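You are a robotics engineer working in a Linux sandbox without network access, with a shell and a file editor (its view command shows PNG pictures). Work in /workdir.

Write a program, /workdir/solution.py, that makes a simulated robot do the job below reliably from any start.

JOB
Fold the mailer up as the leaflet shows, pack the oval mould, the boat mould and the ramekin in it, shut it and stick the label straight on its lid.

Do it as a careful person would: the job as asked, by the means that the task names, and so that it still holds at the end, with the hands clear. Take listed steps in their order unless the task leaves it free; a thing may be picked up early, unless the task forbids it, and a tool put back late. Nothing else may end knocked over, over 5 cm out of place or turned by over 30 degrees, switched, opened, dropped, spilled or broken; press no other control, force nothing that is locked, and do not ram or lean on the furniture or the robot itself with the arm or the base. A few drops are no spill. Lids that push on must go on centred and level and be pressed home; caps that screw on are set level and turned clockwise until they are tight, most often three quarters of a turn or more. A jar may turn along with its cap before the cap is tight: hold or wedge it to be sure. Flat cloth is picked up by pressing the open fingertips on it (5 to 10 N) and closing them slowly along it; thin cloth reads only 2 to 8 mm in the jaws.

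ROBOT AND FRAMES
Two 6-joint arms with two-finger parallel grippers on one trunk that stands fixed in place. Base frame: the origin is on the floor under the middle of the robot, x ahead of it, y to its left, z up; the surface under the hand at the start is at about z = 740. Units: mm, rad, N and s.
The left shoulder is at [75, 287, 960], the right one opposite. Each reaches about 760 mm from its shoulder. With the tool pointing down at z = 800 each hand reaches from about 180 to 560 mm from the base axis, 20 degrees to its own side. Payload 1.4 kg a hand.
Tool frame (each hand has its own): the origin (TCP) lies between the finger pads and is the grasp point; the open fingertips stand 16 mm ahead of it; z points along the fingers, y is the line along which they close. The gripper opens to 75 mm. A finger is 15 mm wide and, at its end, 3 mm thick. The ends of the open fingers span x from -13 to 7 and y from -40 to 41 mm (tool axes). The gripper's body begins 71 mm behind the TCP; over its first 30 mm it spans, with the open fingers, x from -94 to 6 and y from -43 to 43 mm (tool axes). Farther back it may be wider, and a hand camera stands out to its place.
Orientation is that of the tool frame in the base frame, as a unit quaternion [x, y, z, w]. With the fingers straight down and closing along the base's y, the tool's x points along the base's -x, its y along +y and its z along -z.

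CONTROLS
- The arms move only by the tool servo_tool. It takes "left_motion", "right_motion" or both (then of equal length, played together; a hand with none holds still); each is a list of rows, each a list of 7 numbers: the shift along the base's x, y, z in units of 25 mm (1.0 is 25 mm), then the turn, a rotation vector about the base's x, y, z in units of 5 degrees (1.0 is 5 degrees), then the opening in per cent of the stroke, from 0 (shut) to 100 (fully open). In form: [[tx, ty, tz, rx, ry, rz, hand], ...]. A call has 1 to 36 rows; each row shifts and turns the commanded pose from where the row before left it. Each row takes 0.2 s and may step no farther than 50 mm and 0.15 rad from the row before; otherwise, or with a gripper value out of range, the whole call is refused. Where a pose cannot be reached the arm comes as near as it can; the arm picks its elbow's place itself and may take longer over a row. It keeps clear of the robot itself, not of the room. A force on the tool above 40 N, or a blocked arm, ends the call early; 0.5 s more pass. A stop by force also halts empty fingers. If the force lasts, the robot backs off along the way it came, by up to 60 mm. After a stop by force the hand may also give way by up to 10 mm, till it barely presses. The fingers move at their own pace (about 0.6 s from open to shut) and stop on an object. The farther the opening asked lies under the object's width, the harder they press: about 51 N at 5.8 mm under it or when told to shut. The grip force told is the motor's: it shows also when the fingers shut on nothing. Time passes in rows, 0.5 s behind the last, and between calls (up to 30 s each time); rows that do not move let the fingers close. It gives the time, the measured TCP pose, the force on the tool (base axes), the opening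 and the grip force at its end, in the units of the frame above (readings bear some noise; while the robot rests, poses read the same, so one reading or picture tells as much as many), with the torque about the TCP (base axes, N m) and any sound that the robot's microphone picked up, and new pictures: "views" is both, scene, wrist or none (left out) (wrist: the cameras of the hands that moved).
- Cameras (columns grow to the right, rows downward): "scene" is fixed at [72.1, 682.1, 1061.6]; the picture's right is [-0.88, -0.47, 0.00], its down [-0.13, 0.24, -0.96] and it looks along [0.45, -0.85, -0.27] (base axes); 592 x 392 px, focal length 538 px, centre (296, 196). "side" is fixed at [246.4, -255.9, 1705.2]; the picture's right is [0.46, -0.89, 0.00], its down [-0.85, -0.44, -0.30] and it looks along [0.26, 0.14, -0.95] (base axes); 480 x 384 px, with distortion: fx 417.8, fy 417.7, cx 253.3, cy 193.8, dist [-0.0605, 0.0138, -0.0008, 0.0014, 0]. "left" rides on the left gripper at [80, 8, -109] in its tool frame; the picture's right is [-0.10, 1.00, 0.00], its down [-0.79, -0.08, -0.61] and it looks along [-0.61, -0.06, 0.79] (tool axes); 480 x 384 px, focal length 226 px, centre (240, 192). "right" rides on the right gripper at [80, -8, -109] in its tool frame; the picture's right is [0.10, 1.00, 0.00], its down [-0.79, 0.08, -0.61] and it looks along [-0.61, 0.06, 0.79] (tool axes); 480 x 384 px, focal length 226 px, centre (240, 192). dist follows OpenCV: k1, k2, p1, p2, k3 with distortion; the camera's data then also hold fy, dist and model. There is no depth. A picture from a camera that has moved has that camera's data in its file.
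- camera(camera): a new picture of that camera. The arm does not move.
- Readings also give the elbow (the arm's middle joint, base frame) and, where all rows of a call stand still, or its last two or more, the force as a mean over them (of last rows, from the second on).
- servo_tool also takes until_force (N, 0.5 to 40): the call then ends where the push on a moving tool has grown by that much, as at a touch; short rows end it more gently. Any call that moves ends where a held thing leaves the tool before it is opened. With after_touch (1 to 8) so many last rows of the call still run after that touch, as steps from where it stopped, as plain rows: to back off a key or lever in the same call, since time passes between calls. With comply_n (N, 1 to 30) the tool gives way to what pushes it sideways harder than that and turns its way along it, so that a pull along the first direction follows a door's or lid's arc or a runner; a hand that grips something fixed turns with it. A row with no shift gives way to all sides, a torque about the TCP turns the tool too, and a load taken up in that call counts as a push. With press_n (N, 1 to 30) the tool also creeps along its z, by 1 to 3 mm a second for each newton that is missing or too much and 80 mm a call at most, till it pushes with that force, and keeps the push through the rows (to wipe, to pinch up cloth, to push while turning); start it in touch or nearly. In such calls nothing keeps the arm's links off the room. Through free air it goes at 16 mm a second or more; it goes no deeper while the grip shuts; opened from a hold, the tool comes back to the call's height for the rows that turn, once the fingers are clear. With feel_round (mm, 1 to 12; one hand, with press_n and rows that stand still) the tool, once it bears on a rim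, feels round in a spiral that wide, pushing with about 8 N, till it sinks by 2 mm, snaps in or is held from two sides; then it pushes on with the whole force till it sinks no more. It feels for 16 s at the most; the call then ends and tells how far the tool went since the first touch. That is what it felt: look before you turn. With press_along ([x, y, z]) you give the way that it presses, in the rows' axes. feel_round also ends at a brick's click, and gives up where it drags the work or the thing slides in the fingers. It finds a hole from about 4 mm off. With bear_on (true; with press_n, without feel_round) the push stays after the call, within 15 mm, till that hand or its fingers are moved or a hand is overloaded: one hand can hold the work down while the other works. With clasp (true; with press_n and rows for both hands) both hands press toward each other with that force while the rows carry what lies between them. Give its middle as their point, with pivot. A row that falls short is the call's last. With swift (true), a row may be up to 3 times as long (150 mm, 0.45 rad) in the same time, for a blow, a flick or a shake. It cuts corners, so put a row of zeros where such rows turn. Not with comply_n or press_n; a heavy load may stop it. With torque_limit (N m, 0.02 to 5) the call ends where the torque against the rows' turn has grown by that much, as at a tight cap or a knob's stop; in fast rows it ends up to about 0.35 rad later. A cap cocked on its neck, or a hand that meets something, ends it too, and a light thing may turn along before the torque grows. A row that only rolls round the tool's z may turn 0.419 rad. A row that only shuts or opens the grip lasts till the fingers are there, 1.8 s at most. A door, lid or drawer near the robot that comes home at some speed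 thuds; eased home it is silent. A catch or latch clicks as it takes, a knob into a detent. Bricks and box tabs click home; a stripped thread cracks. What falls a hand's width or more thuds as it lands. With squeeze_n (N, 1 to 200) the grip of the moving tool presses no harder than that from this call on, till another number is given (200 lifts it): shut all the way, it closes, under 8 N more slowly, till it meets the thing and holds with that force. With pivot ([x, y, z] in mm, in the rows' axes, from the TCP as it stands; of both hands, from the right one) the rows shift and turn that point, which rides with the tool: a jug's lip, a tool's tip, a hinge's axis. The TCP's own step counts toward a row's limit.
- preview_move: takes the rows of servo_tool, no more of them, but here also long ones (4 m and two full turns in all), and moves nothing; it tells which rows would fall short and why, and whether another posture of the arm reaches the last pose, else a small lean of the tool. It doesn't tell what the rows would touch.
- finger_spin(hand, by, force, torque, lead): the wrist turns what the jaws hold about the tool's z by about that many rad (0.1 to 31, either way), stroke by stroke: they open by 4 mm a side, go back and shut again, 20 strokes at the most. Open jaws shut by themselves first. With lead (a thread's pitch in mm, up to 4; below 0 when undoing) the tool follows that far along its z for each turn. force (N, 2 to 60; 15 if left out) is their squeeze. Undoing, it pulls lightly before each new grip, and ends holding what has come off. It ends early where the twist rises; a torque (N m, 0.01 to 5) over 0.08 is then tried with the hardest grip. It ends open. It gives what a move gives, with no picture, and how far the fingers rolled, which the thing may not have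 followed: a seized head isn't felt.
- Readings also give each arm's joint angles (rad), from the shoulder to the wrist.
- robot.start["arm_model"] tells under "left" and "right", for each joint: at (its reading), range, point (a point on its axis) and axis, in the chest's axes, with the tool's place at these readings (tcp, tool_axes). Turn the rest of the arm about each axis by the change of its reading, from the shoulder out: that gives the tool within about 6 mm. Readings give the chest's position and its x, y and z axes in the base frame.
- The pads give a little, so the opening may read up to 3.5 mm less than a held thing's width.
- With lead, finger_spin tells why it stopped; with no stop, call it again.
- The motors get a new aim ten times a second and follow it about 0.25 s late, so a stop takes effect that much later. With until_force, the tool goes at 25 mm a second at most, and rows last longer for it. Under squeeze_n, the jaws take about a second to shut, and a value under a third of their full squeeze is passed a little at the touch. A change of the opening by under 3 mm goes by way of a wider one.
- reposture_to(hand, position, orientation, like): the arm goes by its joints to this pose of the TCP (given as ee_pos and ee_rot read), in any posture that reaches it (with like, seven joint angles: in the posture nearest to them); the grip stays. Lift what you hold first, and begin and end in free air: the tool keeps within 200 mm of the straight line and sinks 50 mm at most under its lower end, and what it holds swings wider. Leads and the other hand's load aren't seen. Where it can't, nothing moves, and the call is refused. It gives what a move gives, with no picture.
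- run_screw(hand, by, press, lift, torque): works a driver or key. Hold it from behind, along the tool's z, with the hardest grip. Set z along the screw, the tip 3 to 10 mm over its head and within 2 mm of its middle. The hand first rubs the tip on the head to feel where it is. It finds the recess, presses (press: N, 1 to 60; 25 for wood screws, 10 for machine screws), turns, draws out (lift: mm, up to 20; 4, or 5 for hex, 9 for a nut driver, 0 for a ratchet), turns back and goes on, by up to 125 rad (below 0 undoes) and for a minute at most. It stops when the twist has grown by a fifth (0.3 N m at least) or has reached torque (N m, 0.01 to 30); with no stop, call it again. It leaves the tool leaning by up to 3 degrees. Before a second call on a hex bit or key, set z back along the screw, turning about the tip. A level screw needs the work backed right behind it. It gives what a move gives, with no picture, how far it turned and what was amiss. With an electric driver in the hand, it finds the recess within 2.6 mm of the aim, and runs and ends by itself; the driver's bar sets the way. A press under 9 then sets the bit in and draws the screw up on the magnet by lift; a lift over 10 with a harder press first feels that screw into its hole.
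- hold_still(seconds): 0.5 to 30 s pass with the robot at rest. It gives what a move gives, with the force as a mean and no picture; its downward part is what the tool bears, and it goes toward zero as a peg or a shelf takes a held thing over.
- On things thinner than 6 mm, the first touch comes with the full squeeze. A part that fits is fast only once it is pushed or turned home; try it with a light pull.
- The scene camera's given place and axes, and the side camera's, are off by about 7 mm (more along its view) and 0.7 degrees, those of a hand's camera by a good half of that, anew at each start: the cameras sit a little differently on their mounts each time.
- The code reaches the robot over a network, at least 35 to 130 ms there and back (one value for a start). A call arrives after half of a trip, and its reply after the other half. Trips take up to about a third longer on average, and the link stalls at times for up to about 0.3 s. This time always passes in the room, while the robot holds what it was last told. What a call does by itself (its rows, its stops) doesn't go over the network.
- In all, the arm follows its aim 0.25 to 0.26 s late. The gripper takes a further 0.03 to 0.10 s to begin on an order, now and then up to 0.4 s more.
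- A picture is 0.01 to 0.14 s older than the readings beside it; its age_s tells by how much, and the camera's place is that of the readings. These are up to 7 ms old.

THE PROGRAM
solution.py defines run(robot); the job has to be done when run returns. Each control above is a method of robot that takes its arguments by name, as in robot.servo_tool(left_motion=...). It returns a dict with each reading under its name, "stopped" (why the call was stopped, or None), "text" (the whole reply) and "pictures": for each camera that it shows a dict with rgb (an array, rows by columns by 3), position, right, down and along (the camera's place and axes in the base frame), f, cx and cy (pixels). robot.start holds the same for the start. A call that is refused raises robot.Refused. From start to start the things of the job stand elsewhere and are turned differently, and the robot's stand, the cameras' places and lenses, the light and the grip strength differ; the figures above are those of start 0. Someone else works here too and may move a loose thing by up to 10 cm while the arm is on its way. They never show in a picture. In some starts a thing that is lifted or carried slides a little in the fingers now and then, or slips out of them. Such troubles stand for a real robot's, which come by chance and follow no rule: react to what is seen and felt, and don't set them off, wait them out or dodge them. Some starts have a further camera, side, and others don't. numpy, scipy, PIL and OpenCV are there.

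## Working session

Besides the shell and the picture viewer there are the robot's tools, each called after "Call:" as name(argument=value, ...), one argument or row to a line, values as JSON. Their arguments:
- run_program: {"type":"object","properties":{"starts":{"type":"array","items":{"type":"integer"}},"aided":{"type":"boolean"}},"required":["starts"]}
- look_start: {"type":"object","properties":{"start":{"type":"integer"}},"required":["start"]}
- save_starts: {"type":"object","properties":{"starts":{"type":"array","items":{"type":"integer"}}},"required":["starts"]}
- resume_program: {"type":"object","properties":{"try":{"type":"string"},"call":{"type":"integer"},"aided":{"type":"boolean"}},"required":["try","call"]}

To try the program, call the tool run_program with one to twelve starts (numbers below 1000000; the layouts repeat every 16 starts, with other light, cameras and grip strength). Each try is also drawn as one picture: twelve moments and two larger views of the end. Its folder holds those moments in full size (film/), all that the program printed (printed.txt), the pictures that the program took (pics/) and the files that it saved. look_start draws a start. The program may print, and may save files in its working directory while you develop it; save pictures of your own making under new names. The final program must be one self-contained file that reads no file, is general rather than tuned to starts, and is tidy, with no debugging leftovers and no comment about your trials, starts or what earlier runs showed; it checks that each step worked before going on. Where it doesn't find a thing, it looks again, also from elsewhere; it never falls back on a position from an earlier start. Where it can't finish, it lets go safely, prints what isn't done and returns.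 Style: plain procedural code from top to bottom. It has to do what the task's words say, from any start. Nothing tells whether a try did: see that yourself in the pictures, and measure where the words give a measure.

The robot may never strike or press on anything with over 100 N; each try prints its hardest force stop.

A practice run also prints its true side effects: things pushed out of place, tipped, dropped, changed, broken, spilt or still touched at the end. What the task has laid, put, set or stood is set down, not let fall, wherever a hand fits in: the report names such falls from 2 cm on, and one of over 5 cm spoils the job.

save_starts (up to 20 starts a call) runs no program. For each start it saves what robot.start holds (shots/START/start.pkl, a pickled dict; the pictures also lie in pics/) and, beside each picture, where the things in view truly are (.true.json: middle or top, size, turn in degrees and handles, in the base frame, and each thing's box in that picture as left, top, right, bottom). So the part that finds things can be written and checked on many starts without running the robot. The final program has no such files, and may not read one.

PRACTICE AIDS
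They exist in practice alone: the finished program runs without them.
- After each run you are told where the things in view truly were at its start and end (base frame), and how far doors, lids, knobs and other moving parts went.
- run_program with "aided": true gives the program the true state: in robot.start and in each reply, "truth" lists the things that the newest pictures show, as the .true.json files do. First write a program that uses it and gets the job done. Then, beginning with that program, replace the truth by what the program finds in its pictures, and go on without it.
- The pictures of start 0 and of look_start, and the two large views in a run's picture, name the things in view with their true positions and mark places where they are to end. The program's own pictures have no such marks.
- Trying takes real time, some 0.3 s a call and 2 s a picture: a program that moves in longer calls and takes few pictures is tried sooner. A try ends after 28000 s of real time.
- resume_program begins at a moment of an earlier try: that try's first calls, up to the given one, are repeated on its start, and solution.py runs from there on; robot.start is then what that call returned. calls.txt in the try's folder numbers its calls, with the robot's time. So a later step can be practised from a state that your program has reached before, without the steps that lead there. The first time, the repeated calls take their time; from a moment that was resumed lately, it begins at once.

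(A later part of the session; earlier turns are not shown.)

```bash
cd /workdir && cat steps.py lid.py
```

```text
from ops import *
def under(c,r,t,lean,d=16):
    """tip of a pad that leans by lean and carries the edge of a panel of length r, hinged at c and raised by t"""
    if t<90-lean: return np.array([c-r*cs(t)[0],1.5+r*cs(t)[1]])+d*np.array([cs(lean)[1],-cs(lean)[0]])
    return np.array([c-(r-d)*cs(t)[0],1.5+(r-d)*cs(t)[1]])
def prefold(robot):
    a=(18,20,90)
    both(robot,left=path(L,[key(a,[-125,28,80],75)],-1),right=path(R,[key((5,35,90),[85,30,70])]))
    press(robot,R,(5,35,90),[85,30],18)
    run_keys(robot,L,key(a,[-125,28,30],75),key(a,[-122,28,-15],75),side=-1,step=15,tol=2); P('low',at_box(L,-1))
    def arc(t,N=1.2):
        x,z=under(51.5,160,t,18,np.interp(t,[20,60],[16,24])); c,s=cs(t); return key(a,[x,28,z],max(30,75-t),(N*c,0,N*s*0.3))
    run_keys(robot,L,key(a,[-122,28,-15],75),*[arc(t) for t in np.linspace(0,30,7)],side=-1,step=6); P('arc',at_box(L,-1))
    def held(t,w):
        c,s=cs(t); return key(a,[51.5-103*c-33*cs(72)[0]-1.5,28,1.5+103*s+33*cs(72)[1]],w)
    run_keys(robot,L,*[arc(t) for t in np.linspace(30,62,7)],held(66,25),side=-1,step=10); P('arc',at_box(L,-1))
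    run_keys(robot,L,held(66,25),held(66,10),held(66,0),side=-1,still=3); P('pinch',at_box(L,-1),S['r']['left_width'])
    run_keys(robot,R,key((5,35,90),[85,30,15]),key((5,40,90),[100,90,70]),key((5,40,90),[60,150,130]),step=20); P('free')
    run_keys(robot,L,*[held(t,0)-np.r_[0,0,0,(66-t)/66*25,0,0,0,0,0,0] for t in np.linspace(66,0,8)],side=-1,step=12); P('down',at_box(L,-1))
def fold_front(robot):
    press(robot,R,(8,35,0),[22,50],25); P('hold',at_box(R)); sync()
    def arc(t):
        x,z=under(-51.5,57,t,18,11); c,s=cs(t)
        return key((18,20,90),[x-1.5*s,28,z-1.5*c],np.interp(t,[72,80,120,150],[15,25,25,15]),(s,0,c))
    push(robot,L,[arc(t) for t in (72,72,95,118,132)],3,side=-1,most=4.5); P('front',at_box(L,-1))
    push(robot,L,[arc(t) for t in (132,144,152,158,163,168)],5,side=-1,most=24,grow=2.5,slack=2,log='more')
    free=lambda t:np.r_[arc(t)[:7],0,0,0]
    run_keys(robot,L,*[free(t) for t in (150,130,110,90,70)],key((18,20,90),[-80,28,80],25),mv(HOLD,z=85),side=-1,step=15); P('off')
def lidkey(t):
    c,s=cs(t); dn=7*s+28*max(c,0); r=np.interp(t,[30,145],[176,170])
    return key((np.interp(t,[30,90],[20,0]),np.interp(t,[30,90],[42,45]),np.interp(t,[100,145],[0,30])),[51.5+r*c+dn*s,55,1.5+r*s-dn*c])
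def backkey(b,r,N=0):
    c,s=cs(b); d=ramp(r,[50,170],[3,6])
    return key((0,ramp(r,[45,170],[15,45]),ramp(r,[45,170],[45,23])),[51.5+r*c+d*s,ramp(r,[45,170],[35,55]),1.5+r*s-d*c],0,(-N*s*0.5,0,N*c))
HOLD=key((0,40,0),[-20,136,3])
def fold_back(robot):
    press(robot,L,HOLD[:3],HOLD[3:5],25); sync()
    k=lidkey(25); out=np.r_[0,0,0,0,32,12,0,0,0,0]
    run_keys(robot,R,key((8,35,0),[22,50,20]),key((8,35,0),[30,90,70]),key((20,42,0),[170,150,130]),k+out*2,k+out,step=25); P('by',at_box(R))
    run_keys(robot,R,k+out,k,*[lidkey(t) for t in np.linspace(40,135,10)],step=20); P('lid',at_box(R))
    run_keys(robot,R,lidkey(135),backkey(135,130,1),backkey(135,80,2),backkey(135,45,3.5),step=15); P('slid',at_box(R))
    push(robot,R,[backkey(t,45,1) for t in (135,144,152,158,163,167)],5,most=24,grow=2.5,slack=2,log='more')
    run_keys(robot,R,backkey(160,45),backkey(135,45),backkey(135,80),backkey(135,130),*[lidkey(t) for t in np.linspace(135,80,6)],step=20); P('back')
    run_keys(robot,R,lidkey(80),lidkey(80)+out*2,key((0,45,0),[100,175,120]),step=25); P('off')
def mv(k,x=0,y=0,z=0,w=0): return k+np.r_[0,0,0,x,y,z,w,0,0,0]
GRIP=key((0,35,90),[-51.5,48,30])
def grip_front(robot,h):
    run_keys(robot,h,mv(GRIP,-7,30,55,50),mv(GRIP,-7,0,0,50),step=15,tol=2)
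    run_keys(robot,h,mv(GRIP,-7,0,0,50),mv(GRIP,0,0,0,12),GRIP,still=3); P('grip',at_box(h),S['r'][h+'_width'])
def ungrip(robot,h):
    run_keys(robot,h,GRIP,mv(GRIP,-3,0,0,30),mv(GRIP,-3,35,50,30),step=20)
def earkey(sg,e):
    if sg>0:
        p,n=spot('bearL',51.5+ramp(e,[-60,-30,45,90],[24,16,16,22]),84.8+ramp(e,[-60,-30],[33,34]),-ramp(e,[-60,0,60],[14,10,6]),back=ramp(e,[-60,0,90,120,155],[86,88,88,86,84]),bearL=e)
        att=(ramp(e,[25,55,80,115,150],[0,20,42,48,53]),ramp(e,[45,122,150],[45,18,10]),0)
    else:
        p,n=spot('fearL',-51.5-24,84.8+36,-ramp(e,[-60,0,60],[14,9,6]),front=90,fearL=e)
        att=(ramp(e,[0,90,135],[20,12,6]),ramp(e,[0,60],[20,30]),90)
    return key(att,p,0,n*ramp(e,[-30,0,90,140],[0,0.8,1,2.6 if sg>0 else 1.6]))
def free(k): return np.r_[k[:7],0,0,0]
def fold_ear(robot,h,sg):
    k=earkey(sg,-62); end=165 if sg>0 else 155
    run_keys(robot,h,*([key((0,45,0),[60,165,90]),mv(k,10,55,50),mv(k,10)] if sg>0 else [key((15,35,60),[-30,165,100]),mv(k,z=55)]),k,step=20,tol=2.5); P('at',at_box(h))
    for a,b in((-58,90),(90,end)):
        run_keys(robot,h,*[earkey(sg,e) for e in np.linspace(a,b,9 if b==90 else 6)],step=12); P('ear',b,earkey(sg,b)[3:6],at_box(h))
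    run_keys(robot,h,free(earkey(sg,end)),free(earkey(sg,115)),free(earkey(sg,85)),mv(free(earkey(sg,72)),0,15,45),step=15); P('off',W())
LID=key((2,40,90),[55,45,135])
def grip_lid(robot,h):
    run_keys(robot,h,key((5,40,60),[30,190,170],75),mv(LID,5,95,75,75),mv(LID,5,w=75),step=20,tol=3)
    run_keys(robot,h,mv(LID,5,w=75),mv(LID,w=15),LID,LID,LID+np.r_[np.zeros(9),-5],still=2); P('lid',at_box(h),S['r'][h+'_width'],W())
def ungrip_lid(robot,h):
    run_keys(robot,h,LID,mv(LID,w=30),mv(LID,0,95,75,30),key((5,40,60),[20,190,150],30),step=25)
def nudge_back(robot,h):
    k=key((0,45,0),[62,55,150])
    run_keys(robot,h,key((15,45,0),[20,165,110]),mv(k,60,100,0),mv(k,60),step=25)
    run_keys(robot,h,mv(k,60),k,step=12,still=2); P('nudge',at_box(h),W())
    run_keys(robot,h,mv(k,20),mv(k,20,105),step=25)
def anchor(h): S[h]['held']=true_pose(h)
def carry(robot,h,B):
    go(robot,h,B@inv(S['box'])@S[h]['aim'],step=10,rstep=0.04,learn=False); S['box']=B
def rolled(h,a,F=0):
    c=np.array([0,88.2*SIDE[h],0]); Rm=rotv([-np.radians(a)*SIDE[h],0,0]); B=S['box']
    return track(h,[B@pose(Rm,c-Rm@c)@inv(B)@S[h]['held']],step=5,rstep=0.03,still=0)+[(S[h]['held'],S[h]['grip'],np.array([0,0,-F]))]*(F>0)
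def sidekey(a):
    c,s=cs(a); r=104; d=np.interp(a,[15,60],[14,6])
    return key((np.interp(a,[20,70],[15,40]),np.interp(a,[45,90],[40,20]),0),[-8,88.2+r*c+d*s,1.5+r*s-d*c],0,(0,-s*0.8,c*0.8))
def overkey(b):
    c,s=cs(b); r=np.interp(b,[0,90],[46,48]); d=np.interp(b,[0,70],[6,1.5]); y=87-r*s+d*c
    return key((40,np.interp(b,[0,75],[20,0]),0),[-8,y,59.6+r*c+d*s],np.interp(b,[30,75],[0,57]),(0,-c*1.8,-s*1.8))
def tuckkey(b):
    c,s=cs(b); r=42; y=81.4-r*c-1.5*s
    return key((40,0,0),[np.interp(b,[0,60],[-8,0]),y,59.6-r*s+1.5*c+ramp(b,[65,90],[0,7])],np.interp(b,[0,60,90],[96,92,89.9])-y,(0,0,-2*c))
def roll_side(robot,h):
    o=OTHER[h]; a=(20,40,0)
    both(robot,**{h:path(h,[key(a,[0,215,130]),key(a,[0,232,85])]),o:rolled(o,17)}); P('rolled',W())
    run_keys(robot,h,key(a,[0,232,85]),key(a,[0,220,58]),key(a,[0,188,56]),sidekey(42),step=12); P('under',at_box(h))
    both(robot,**{h:path(h,[sidekey(t) for t in(42,51,60)]),o:rolled(o,0)}); P('60',at_box(h),W())
    run_keys(robot,h,*[sidekey(t) for t in np.linspace(60,90,5)]); P('side',at_box(h),W())
    run_keys(robot,h,*[overkey(t) for t in np.linspace(0,90,10)],side=-1); P('over',overkey(90)[3:6],at_box(h,-1))
    mark('over'+h); tuck(robot,h,0)
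    for _ in range(2):
        if 'click' in S['heard']: break
        run_keys(robot,h,key((40,35,0),[-8,83,115],70),key((40,35,0),[-8,81,76],70),key((40,35,0),[-8,34,80],70,(0,-3.5,0)),key((40,10,0),[-8,42,54],50,(0,-2,0)),tuckkey(35),side=-1); P('again',at_box(h,-1))
        tuck(robot,h,35)
    if 'click' not in S['heard']: raise RuntimeError('side not latched')
    run_keys(robot,h,key((30,20,0),[-20,135,110],10),step=20)
def jaw(robot,h,w,**opts):
    r=robot.servo_tool(**{h+'_motion':[[0,0,0,0,0,0,float(w/0.75)]]},**opts); S[h]['grip']=w; take(r)
    return r[h+'_width'],r[h+'_grip_force']
def tuck(robot,h,first):
    S['heard']=[]; log=lambda n:P(n,at_box(h,-1),S['r'][h+'_width'],S['r'][h+'_grip_force'],S['heard'],A(h[0].upper()+'top',h[0].upper()+'inner'))
    for t0,t1 in((first,60),(60,90)): run_keys(robot,h,*[tuckkey(t) for t in np.linspace(t0,t1,4)],side=-1,step=5)
    log('tuck'); k=key((40,0,0),[0,84.8,25],15); w=9.7; width=S['r'][h+'_width']
    for i in range(8):
        if 'click' in S['heard']: break
        if i: run_keys(robot,h,k)
        if i or width>10.3: width=jaw(robot,h,w)[0]
        play(robot,{h:path(h,[np.r_[k[:5],21,S[h]['grip'],0,0,-6]],still=1)}); log((round(w,1),width)); jaw(robot,h,15)
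        w+=0.3*(width<9.5)-0.3*(width>10.3)
    jaw(robot,h,25); run_keys(robot,h,mv(k,w=10),mv(k,z=59,w=10),step=20); log('off')
    seat(robot,h)
def seat(robot,h):
    a=(25,45,0)
    run_keys(robot,h,key((35,10,0),[0,75,90]),key(a,[3,63,75]),key(a,[3,63,54]),key(a,[3,63,54],0,(0,0,-10)),step=10,still=2); P('seat',at_box(h),S['heard'])
    run_keys(robot,h,key(a,[3,63,54]),key(a,[0,70,90]),step=20); P('off',S['heard'])
def sound(): return [l for l in S['r']['text'].split('\n') if not l.startswith(('left_','right_','chest','time_s','left joints','right joints','stops'))]
def swap(robot,h):
    o=OTHER[h]; run_keys(robot,h,mv(GRIP,-7,70,75,50),step=25)
    ungrip(robot,o); run_keys(robot,o,key((15,35,60),[-70,150,100])); sync(); grip_front(robot,h)
def W(): return A('front','back','lid')
def run(robot):
    robot.camera(camera='side')
    fold_front(robot); mark('front'); fold_back(robot); mark('back'); ears(robot)
def ears(robot):
    robot.camera(camera='side'); sync()
    run_keys(robot,R,key((0,45,0),[100,175,120]),key((0,35,60),[-30,150,130]),step=25)
    grip_front(robot,R); run_keys(robot,L,mv(HOLD,z=15),mv(HOLD,-20,20,80)); sync(); carry(robot,R,planar(392,-10,0)); sync()
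    grip_lid(robot,L); ungrip(robot,R); sync(); fold_ear(robot,R,1); mark('bearR')
    ungrip_lid(robot,L); sync(); grip_lid(robot,R); sync(); fold_ear(robot,L,1); mark('bearL'); sides(robot)
def sides(robot):
    robot.camera(camera='side'); sync()
    run_keys(robot,L,key((15,35,60),[-70,150,100]),step=25); grip_front(robot,L); ungrip_lid(robot,R); sync(); fold_ear(robot,R,-1); mark('ears')
    sync(); anchor(L); roll_side(robot,R); mark('sideR')
    swap(robot,R); sync(); fold_ear(robot,L,-1); sync(); anchor(R); roll_side(robot,L); mark('sideL')
def t(robot):
    robot.camera(camera='side'); sync()
    anchor(L); roll_side(robot,R); mark('sideR')
    swap(robot,R); sync(); fold_ear(robot,L,-1); sync(); anchor(R); roll_side(robot,L); mark('sideL')
    ungrip(robot,R); robot.camera(camera='side'); robot.camera(camera='scene')
from steps import *
def lidpt(lam,r,d,y):
    """a point r along the lid from its crease and d in front of it, the lid being tipped forward by lam"""
    c,s=cs(lam); return np.array([53-r*s-d*c,y,59.1+r*c-d*s])
def load(k,F): return np.r_[k[:7],F]
def steady(o,down,F=np.zeros(3),p=np.zeros(3)):
    """a row that keeps a holding hand where it took hold, bearing down and taking up the other hand's force F at p"""
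    T=S[o]['held']; return [(T,0,np.r_[[0,0,-down]-F,TIP,np.cross(p-at(T,TIP),-F)])]
def take_lid(robot,o):
    """the box's frame follows this hand from now on, as if the lid that it pinches stood upright"""
    p=at_box(o); S['box']=S['box']@shifted(np.eye(4),[p[0]+S['r'][o+'_width']/2-53.7,0,0])
    anchor(o); S[o].update(rel=inv(S[o]['held'])@S['box'],way=np.zeros(6),F=np.zeros(3)); play(robot,{o:steady(o,4)})
def creep(robot,h,keyat,hinge,axes,first,last,N,name):
    """bend a panel of the lid step by step with one fingertip, pushing as hard as it takes"""
    o=OTHER[h]; grid=np.linspace(first,last+30,30)
    bearing=lambda p:np.degrees(np.arctan2(-(p-hinge)[0],(p-hinge)[axes]))%360
    table=np.unwrap([bearing(keyat(t)[3:6]) for t in grid],period=360); table-=360*(table[0]>180); goal=first
    for i in range(24):
        S['box']=true_pose(o)@S[o]['rel']; p=at_box(h,-1); a=np.interp((bearing(p)+90)%360-90,table,grid)
        P('creep',round(a),'r',round(np.hypot(*(p-hinge)[[0,axes]])),'N',round(N,1),p,A(name,'lid'))
        if a>last-5 and goal==last: return
        if i: N=np.clip(N+np.clip((goal-a-4)/8,-1,1),2.5,9)
        goal=min(a+20,last); S[h]['F']=np.zeros(3); tr=[kpose(h,load(keyat(t),keyat(t)[7:]*N),-1) for t in((a+goal)/2,goal,goal)]
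        play(robot,{h:tr,o:[steady(o,4,0.8*F[:3]*[1,1,0],at(T,F[3:]))[0] for T,_,F in tr]})
    raise RuntimeError(name)
def wingkey(w):
    c,s=cs(w); r=ramp(w,[100,150],[36,33]); d=r*s-ramp(w,[0,45,90,135],[8,6,3,1.5])*c; y=77+r*c+ramp(w,[0,90,150],[0,4,2])*s
    gap=ramp(w,[50,85],[0,d+8]) if w<85 else d+ramp(w,[85,150,175],[8,4,-4])
    return key((0,ramp(w,[80,150],[55,74]),90),lidpt(0,47,d,y),max(gap,0),(-c,-s,0))
def fold_wing(robot,h):
    k=free(wingkey(-28)); o=OTHER[h]
    run_keys(robot,h,key((5,45,80),[30,190,150]),mv(k,0,45,25),k,side=-1,step=20,tol=3); P('at',at_box(h,-1))
    run_keys(robot,h,k,free(wingkey(5)),side=-1)
    creep(robot,h,wingkey,lidpt(0,47,0,77),1,0,145,2.5,h[0].upper()+'wing')
    play(robot,{h:path(h,[load(wingkey(w),wingkey(w)[7:]*N) for w,N in((145,3),(160,2),(175,0))],side=-1,still=2),o:steady(o,4)}); P('flat',S['r'][h+'_width'],at_box(h))
    run_keys(robot,h,*[free(wingkey(w)) for w in(175,150,120,100)],mv(free(wingkey(100)),0,60,25),side=-1,step=15); P('off',W())
TOP=key((2,35,90),lidpt(0,84,0,42))
def grip_top(robot,h):
    run_keys(robot,h,key((5,40,70),[30,170,210],60),mv(TOP,0,55,80,60),mv(TOP,w=60),step=20,tol=3)
    run_keys(robot,h,mv(TOP,w=60),mv(TOP,w=15),TOP,still=3); P('top',at_box(h),S['r'][h+'_width'],W()); sync(); take_lid(robot,h)
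def ungrip_top(robot,h):
    k=np.r_[TOP[:3],at_box(h),0,0,0,0]
    run_keys(robot,h,k,mv(k,w=30),mv(k,0,55,80,30),key((5,40,70),[20,170,210],30),step=25)
def flappt(lam,f,rho,off,y):
    c,s=cs(f); return lidpt(lam,100.9+rho*c+off*s,rho*s-off*c,y)
def twistkey(lam,f,w=0,rho=14): return key((lam+f,25,90),flappt(lam,f,rho,0,25),w)
def fold_flap(robot,h):
    log=lambda n:P(n,at_box(h),S['r'][h+'_width'],A('flap','lid','back','Lwing','Rwing'))
    run_keys(robot,h,twistkey(0,0,50,70)+np.r_[0,0,0,0,35,0,0,0,0,0],twistkey(0,0,50),step=20,tol=2)
    run_keys(robot,h,twistkey(0,0,50),twistkey(0,0,15),twistkey(0,0),still=3); log('pinch')
    for a,b in(((0,0),(-15,55)),((-15,55),(-35,114))):
        run_keys(robot,h,load(twistkey(*a),(0,0,-2)),load(twistkey(*b),(0,0,-2)),still=4); log(b)
    run_keys(robot,h,twistkey(-35,114),twistkey(-24,88),twistkey(-8,61)); log('back')
    run_keys(robot,h,twistkey(-8,61),twistkey(-8,61,30),twistkey(-8,61,30,75)+np.r_[0,0,0,0,28,0,0,0,0,0],step=15); log('off')
def rearkey(lam,r,back,w,n=0,N=0,f=0):
    c,s=cs(lam+f); cl,sl=cs(lam)
    return key((back,45,90),lidpt(lam,r,-1.5,24)+[ramp(lam,[0,40],[4,0]),0,0],w,(-N*c-n*cl,0,-N*s-n*sl))
def roofkey(lam,f,n=0):
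    r=ramp(f,[60,90,119],[85,80,72]); d=lidpt(lam,r,-1.5,0)-flappt(lam,f,36,1.5,0); N=max(f-58,0)*0.045
    return rearkey(lam,r,np.degrees(np.arctan2(d[2],d[0])),np.linalg.norm(d),(n*85-N*(36+101*cs(f)[0]))/r,N,f)
def shut(robot,h):
    log=lambda n:P(n,at_box(h,1),at_box(h,-1),S['r'][h+'_width'],A('flap','lid','back','Lwing','Rwing'),at_box(OTHER[h],-1))
    k=rearkey(-24,85,0,75); S['heard']=[]
    run_keys(robot,h,mv(k,0,35,70),mv(k,0,15,25),k,side=1,step=15,tol=2); log('at')
    run_keys(robot,h,k,rearkey(5,85,-5,75,1),side=1); log('on')
    n=push(robot,h,[rearkey(lam,85,ramp(lam,[5,42],[-5,-18]),75,1) for lam in(5,24,42,42)],1.5,side=1,most=5,slack=3,log='tip'); log(n)
    keys=[rearkey(42,85,-18,75,n),rearkey(42,85,-18,48,n),roofkey(42,60,n),roofkey(43,76,n),roofkey(45,92,n),roofkey(48,108,n),roofkey(52,119,n),roofkey(60,119,n),roofkey(67,115,n),rearkey(73,70,24,40,n*1.3),rearkey(82,69,9,54,n+2),rearkey(93,69,5,60,8)]
    for a,b in zip(keys,keys[1:]): run_keys(robot,h,a,b,side=1,step=6); log(b[3:6])
    run_keys(robot,h,rearkey(85,69,5,60),rearkey(60,69,5,60),key((10,45,90),[-10,130,170],40),side=1,step=15); log(S['heard'])
STRIP=key((10,45,0),[0,85,61],9)
def hold_strip(robot,h):
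    run_keys(robot,h,key((15,40,0),[-20,170,150],9),mv(STRIP,0,25,45),mv(STRIP,z=13),side=-1,step=20,tol=1.5)
    run_keys(robot,h,mv(STRIP,z=13),mv(STRIP,z=-1),load(mv(STRIP,z=-1),(0,-1,-10)),side=-1,step=4,still=2); P('strip',at_box(h,-1))
    run_keys(robot,h,load(mv(STRIP,z=-1),(0,-1,-10)),load(mv(STRIP,z=-1),(0,-1.5,-24)),side=-1,still=2); P('strip',at_box(h,-1),S['r'][h+'_ft_force'])
def let_strip(robot,h):
    run_keys(robot,h,load(STRIP,(0,0,-12)),STRIP,mv(STRIP,0,10,15),mv(STRIP,0,60,60),side=-1,step=20)
def fresh(robot,h):
    r=robot.hold_still(seconds=0.5); p=np.array(r[h+'_ee_pos'])+[0,0,15]
    take(robot.reposture_to(hand=h,position=list(p),orientation=list(r[h+'_ee_rot']),like=list(r[h+'_joint angles'])))
    S[h].update(Tc=pose(readpose(r,h)[:3,:3],p),aim=true_pose(h),way=np.zeros(6))
def lid(robot):
    robot.camera(camera='side'); fresh(robot,L); sync(); carry(robot,R,planar(412,10,0)); ungrip(robot,R); sync(); wings(robot)
def wings(robot):
    grip_top(robot,R); fold_wing(robot,L); sync(); grip_top(robot,L); ungrip_top(robot,R); fold_wing(robot,R); ungrip_top(robot,L); mark('wings'); t2(robot)
def t2(robot):
    robot.camera(camera='side'); sync(); assert min(S['ang']['wingL'],S['ang']['wingR'])>85
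    hold_strip(robot,L); sync(); fold_flap(robot,R); mark('flap'); shut(robot,R); let_strip(robot,L); mark('shut'); robot.hold_still(seconds=10); robot.camera(camera='side'); robot.camera(camera='scene'); P(W())
def t(robot):
    robot.camera(camera='side'); sync()
    anchor(L); roll_side(robot,R); mark('sideR')
    swap(robot,R); sync(); fold_ear(robot,L,-1); sync(); anchor(R); roll_side(robot,L); mark('sideL'); lid(robot)
```

```bash
cd /workdir && cat begin.py seen.py dev.py devlog.py
```

```text
from pack import *
from seen import *
def survey(robot):
    """find the table, the label and the moulds in the pictures taken so far"""
    V=S['views']; S['table']=find_table(V); S['bare']=bare_map(V,S['box']); S['moulds']={}; S['ang']={}
    S['label']=next(l for l in map(find_label,V[::-1]) if l is not None)
    for name in list(MOULDS)[::-1]: S['moulds'][name]=max((find_mould(v,name) for v in V),key=lambda f:f[0])[1]
    y=np.clip(at(S['table'],[100,495,0])[1],-45,0); edge=at(S['table'],[0,-S['table'][1,3],0])[0]
    S['first']=planar(min(edge+122,400),y,0); S['work']=planar(400,y,0); print('table',S['table'][:2,3],'first',S['first'][:2,3])
def blend(A_,B,t): return planar(*(A_[:2,3]*(1-t)+B[:2,3]*t),heading(A_)*(1-t)+heading(B)*t)
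def clear_way(robot):
    """put aside the moulds that lie on the blank or in its way"""
    poses=[blend(a,b,t) for a,b in((S['box'],S['first']),(S['first'],S['work'])) for t in np.linspace(0,1,7)]
    for name in list(MOULDS)[::-1]:
        h=SEATS[name][0]
        for _ in range(4):
            if swept(at(S['moulds'][name],mould_points(name)),poses).min()>(1 if _ else 10): break
            spy(robot,h,name); park(robot,h,name,poses)
    S['wanted']=None
def see_blank(robot,h):
    B=S['box']; az=np.degrees(np.arctan2(B[1,3]-300*SIDE[h],B[0,3]-60))
    for tilt,dist in((20,260),(10,330)):
        travel(robot,h,gaze(h,az,tilt,0,at(B,[20,30*SIDE[h],0]),dist),0); v=look(robot,h)
        if measure_blank(v,B): S['box']=flatten(v['C']@inv(v['seen'])); return
    raise RuntimeError('the blank is not in sight')
def drag(robot,goal,F=7):
    """slide the flat blank under the fingertips of both hands"""
    start=S['box']; spots={h:np.array([0,115*SIDE[h],THICK]) for h in HANDS}; T=lambda h,B,z=0:lean(h,5,22,45,at(B,spots[h])+[0,0,z])
    for h in HANDS: travel(robot,h,T(h,start,60),0)
    play(robot,{h:track(h,[T(h,start,10)]) for h in HANDS}); settle(robot,HANDS,2)
    play(robot,{h:track(h,[T(h,start)],step=5,still=0)+[(T(h,start),0,np.array([0,0,-F]))]*2 for h in HANDS})
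    way={h:at(goal,spots[h])-at(start,spots[h]) for h in HANDS}; pull={h:way[h]/(np.linalg.norm(way[h])+3)*0.45*F for h in HANDS}
    steps=np.linspace(0,1,int(max(map(np.linalg.norm,way.values()))/10)+2)[1:]
    for _ in range(4):
        play(robot,{h:[(T(h,blend(start,goal,t)),0,pull[h]-[0,0,F]) for t in[*steps,1]] for h in HANDS}); steps=[1]; lag={h:-miss(h)*[1,1,0] for h in HANDS}; print('drag',*lag.values(),*pull.values())
        if max(map(np.linalg.norm,lag.values()))<2.5: break
        for h in HANDS: pull[h]=pull[h]+np.clip(0.7*lag[h]/yielding(h,tip(h),lag[h]/np.linalg.norm(lag[h])),-3,3)
    play(robot,{h:track(h,[T(h,goal),T(h,goal,60)],step=15) for h in HANDS}); S['box']=goal
def straighten(robot):
    for _ in range(4):
        see_blank(robot,L); d=inv(S['first'])@S['box']; print('blank',d[:2,3],round(heading(d),1),'true',(inv(S['first'])@S['G']@true_box())[:2,3])
        if abs(d[0,3])<7 and abs(d[1,3])<12 and abs(heading(d))<4: return
        travel(robot,L,rest(L)); drag(robot,S['first']); travel(robot,R,rest(R))
def start(robot):
    assert calibrate(robot); survey(robot); ang=S['ang']; sync(); mark('cal')
    for h in HANDS: travel(robot,h,rest(h))
    clear_way(robot); mark('clear'); straighten(robot); mark('straight')
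from ops import *
from room import *
import pickle
VIEW=key((18,18,45),[-45,95,130])
OUT=key((10,40,45),[-20,190,130])
def brownness(rgb):
    a=cv2.GaussianBlur(rgb.astype(np.float32),(0,0),0.7); grey=np.median(a[345:380,170:310].reshape(-1,3),0)+3
    a=a*(grey.mean()/grey*[0.98,0.98,1.04])**0.7; return np.minimum(a[...,0]-a[...,2],4*(a[...,0]-a[...,1]))
def fit_box(v,B,ang,doubt,reaches=(18,14,10,7,5,3,2,2)):
    """the box's pose and folds that match its outline in a picture, and the share of the outline that does"""
    names=NAMES[1:]; start=np.array([ang.get(n,0.) for n in names]); x=np.zeros(9+len(names))
    spread=np.r_[8,8,4,[0.3]*3,[1.5]*3,[doubt.get(n,3) for n in names]]; moved=lambda x:B@pose(rotv([0,0,np.radians(x[2])]),[x[0],x[1],0])
    model=lambda x:(frames(dict(zip(names,start+x[9:]))),inv(moved(x))@nudge(v['C'],x[3:9]))
    for reach in reaches:
        m=match_edges(v,*model(x),reach); w=2/reach/np.sqrt(1+(edge_gaps(*model(x),m)/(reach/3))**2)
        x=solve(lambda x:np.r_[edge_gaps(*model(x),m)*w,x/spread],x,1,0.01)
    return moved(x),dict(zip(names,start+x[9:])),(np.abs(edge_gaps(*model(x),m))<1).sum()/max(m[4],20)
def observe(robot,h,**folded):
    """look at the box with a free hand; folded tells the angles that the last step should have left"""
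    run_keys(robot,h,OUT,VIEW,step=25); v=look(robot,h); v['f']=brownness(v['rgb']); B0,a0=S['box'],{**S['ang'],**folded}
    B,ang,share=fit_box(v,B0,a0,{n:10 for n in ['front','back',*folded]})
    robot.camera(camera='scene'); sync(); e=inv(S['box'])@B
    print('obs',h,round(share,2),'moved',(inv(B0)@S['box'])[:2,3],'err',e[:2,3],round(heading(e),1),{n:(round(ang[n]),round(t)) for n,t in S['ang'].items() if abs(ang[n]-t)>6})
    pickle.dump(dict(v=v,B0=B0,a0=a0,folded=folded,B=S['box'],ang=dict(S['ang'])),open(f'obs{dev.R[0].n:03d}.pkl','wb'))
    run_keys(robot,h,VIEW,OUT,step=25,still=0)
import sys,pickle,os,builtins,time,traceback
import numpy as np, devlog, core
np.set_printoptions(precision=1,suppress=True,linewidth=200)
R=[None]; SEEN={}
def short(n): return n[7:].replace('left ','L').replace('right ','R').replace('front ear','fear').replace('back ear','bear').replace(' wall','').replace('wall ','').replace('lid wing','wing').replace('tuck ','')
def truth():
    t=R[0].last.get('truth') or []
    return ' '.join(f"{short(a['name'])}={a['now']:.0f}" for a in sorted(t,key=lambda a:short(a['name'])) if 'now' in a and abs(SEEN.get(a['name'],0)-a['now'])>1.5 and not SEEN.update({a['name']:a['now']}))+' '+' '.join(f"@{a['centre']} {a['yaw']+90:.0f} t{a['tilt']}" for a in t if a['name']=='mailer')
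def P(*a): print(*a,truth())
def mark(name):
    pickle.dump((R[0].n,core.S),open(f'mark_{name}.pkl','wb')); print('MARK',name)
def launch(robot,fn,resume=None):
    robot=devlog.Proxy(robot); R[0]=robot; f=open('out.txt','w'); t0=time.time()
    builtins.print=lambda *a,**k:(f.write(' '.join(map(str,(robot.n,)+a))+'\n'),f.flush())
    for m in list(sys.modules.values()):
        if getattr(m,'__file__','') and str(m.__file__).startswith('/workdir/') and hasattr(m,'mark'): m.mark=mark; m.note=P
    if resume:
        robot.n,s=pickle.load(open(resume,'rb')); core.S.update(s)
    else: core.begin(robot.start)
    try: fn(robot)
    except Exception: print(traceback.format_exc())
    mark('end'); print('END real',round(time.time()-t0),'cpu',round(time.process_time()),'sim',robot.last.get('time_s'))
import pickle, copy
class Proxy:
    def __init__(s,robot,state=None):
        s._r=robot; s.start=robot.start; s.Refused=robot.Refused; s._f=open('log.pkl','wb'); s.n=0; s.known={}; s.tag=''; s.last=robot.start
        s._dump('start',{},robot.start)
    def _dump(s,name,kw,r):
        s.known.update({a['name']:a for a in r.get('truth') or []})
        pickle.dump(dict(n=s.n,name=name,kw=kw,r=r,tag=s.tag),s._f); s._f.flush()
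    def __getattr__(s,name):
        f=getattr(s._r,name)
        def call(**kw):
            r=f(**kw); s.n+=1; s._dump(name,kw,r); s.last=r; return r
        return call
def load(path):
    out=[]
    with open(path+'/log.pkl','rb') as f:
        while True:
            try: out.append(pickle.load(f))
            except EOFError: return out
```

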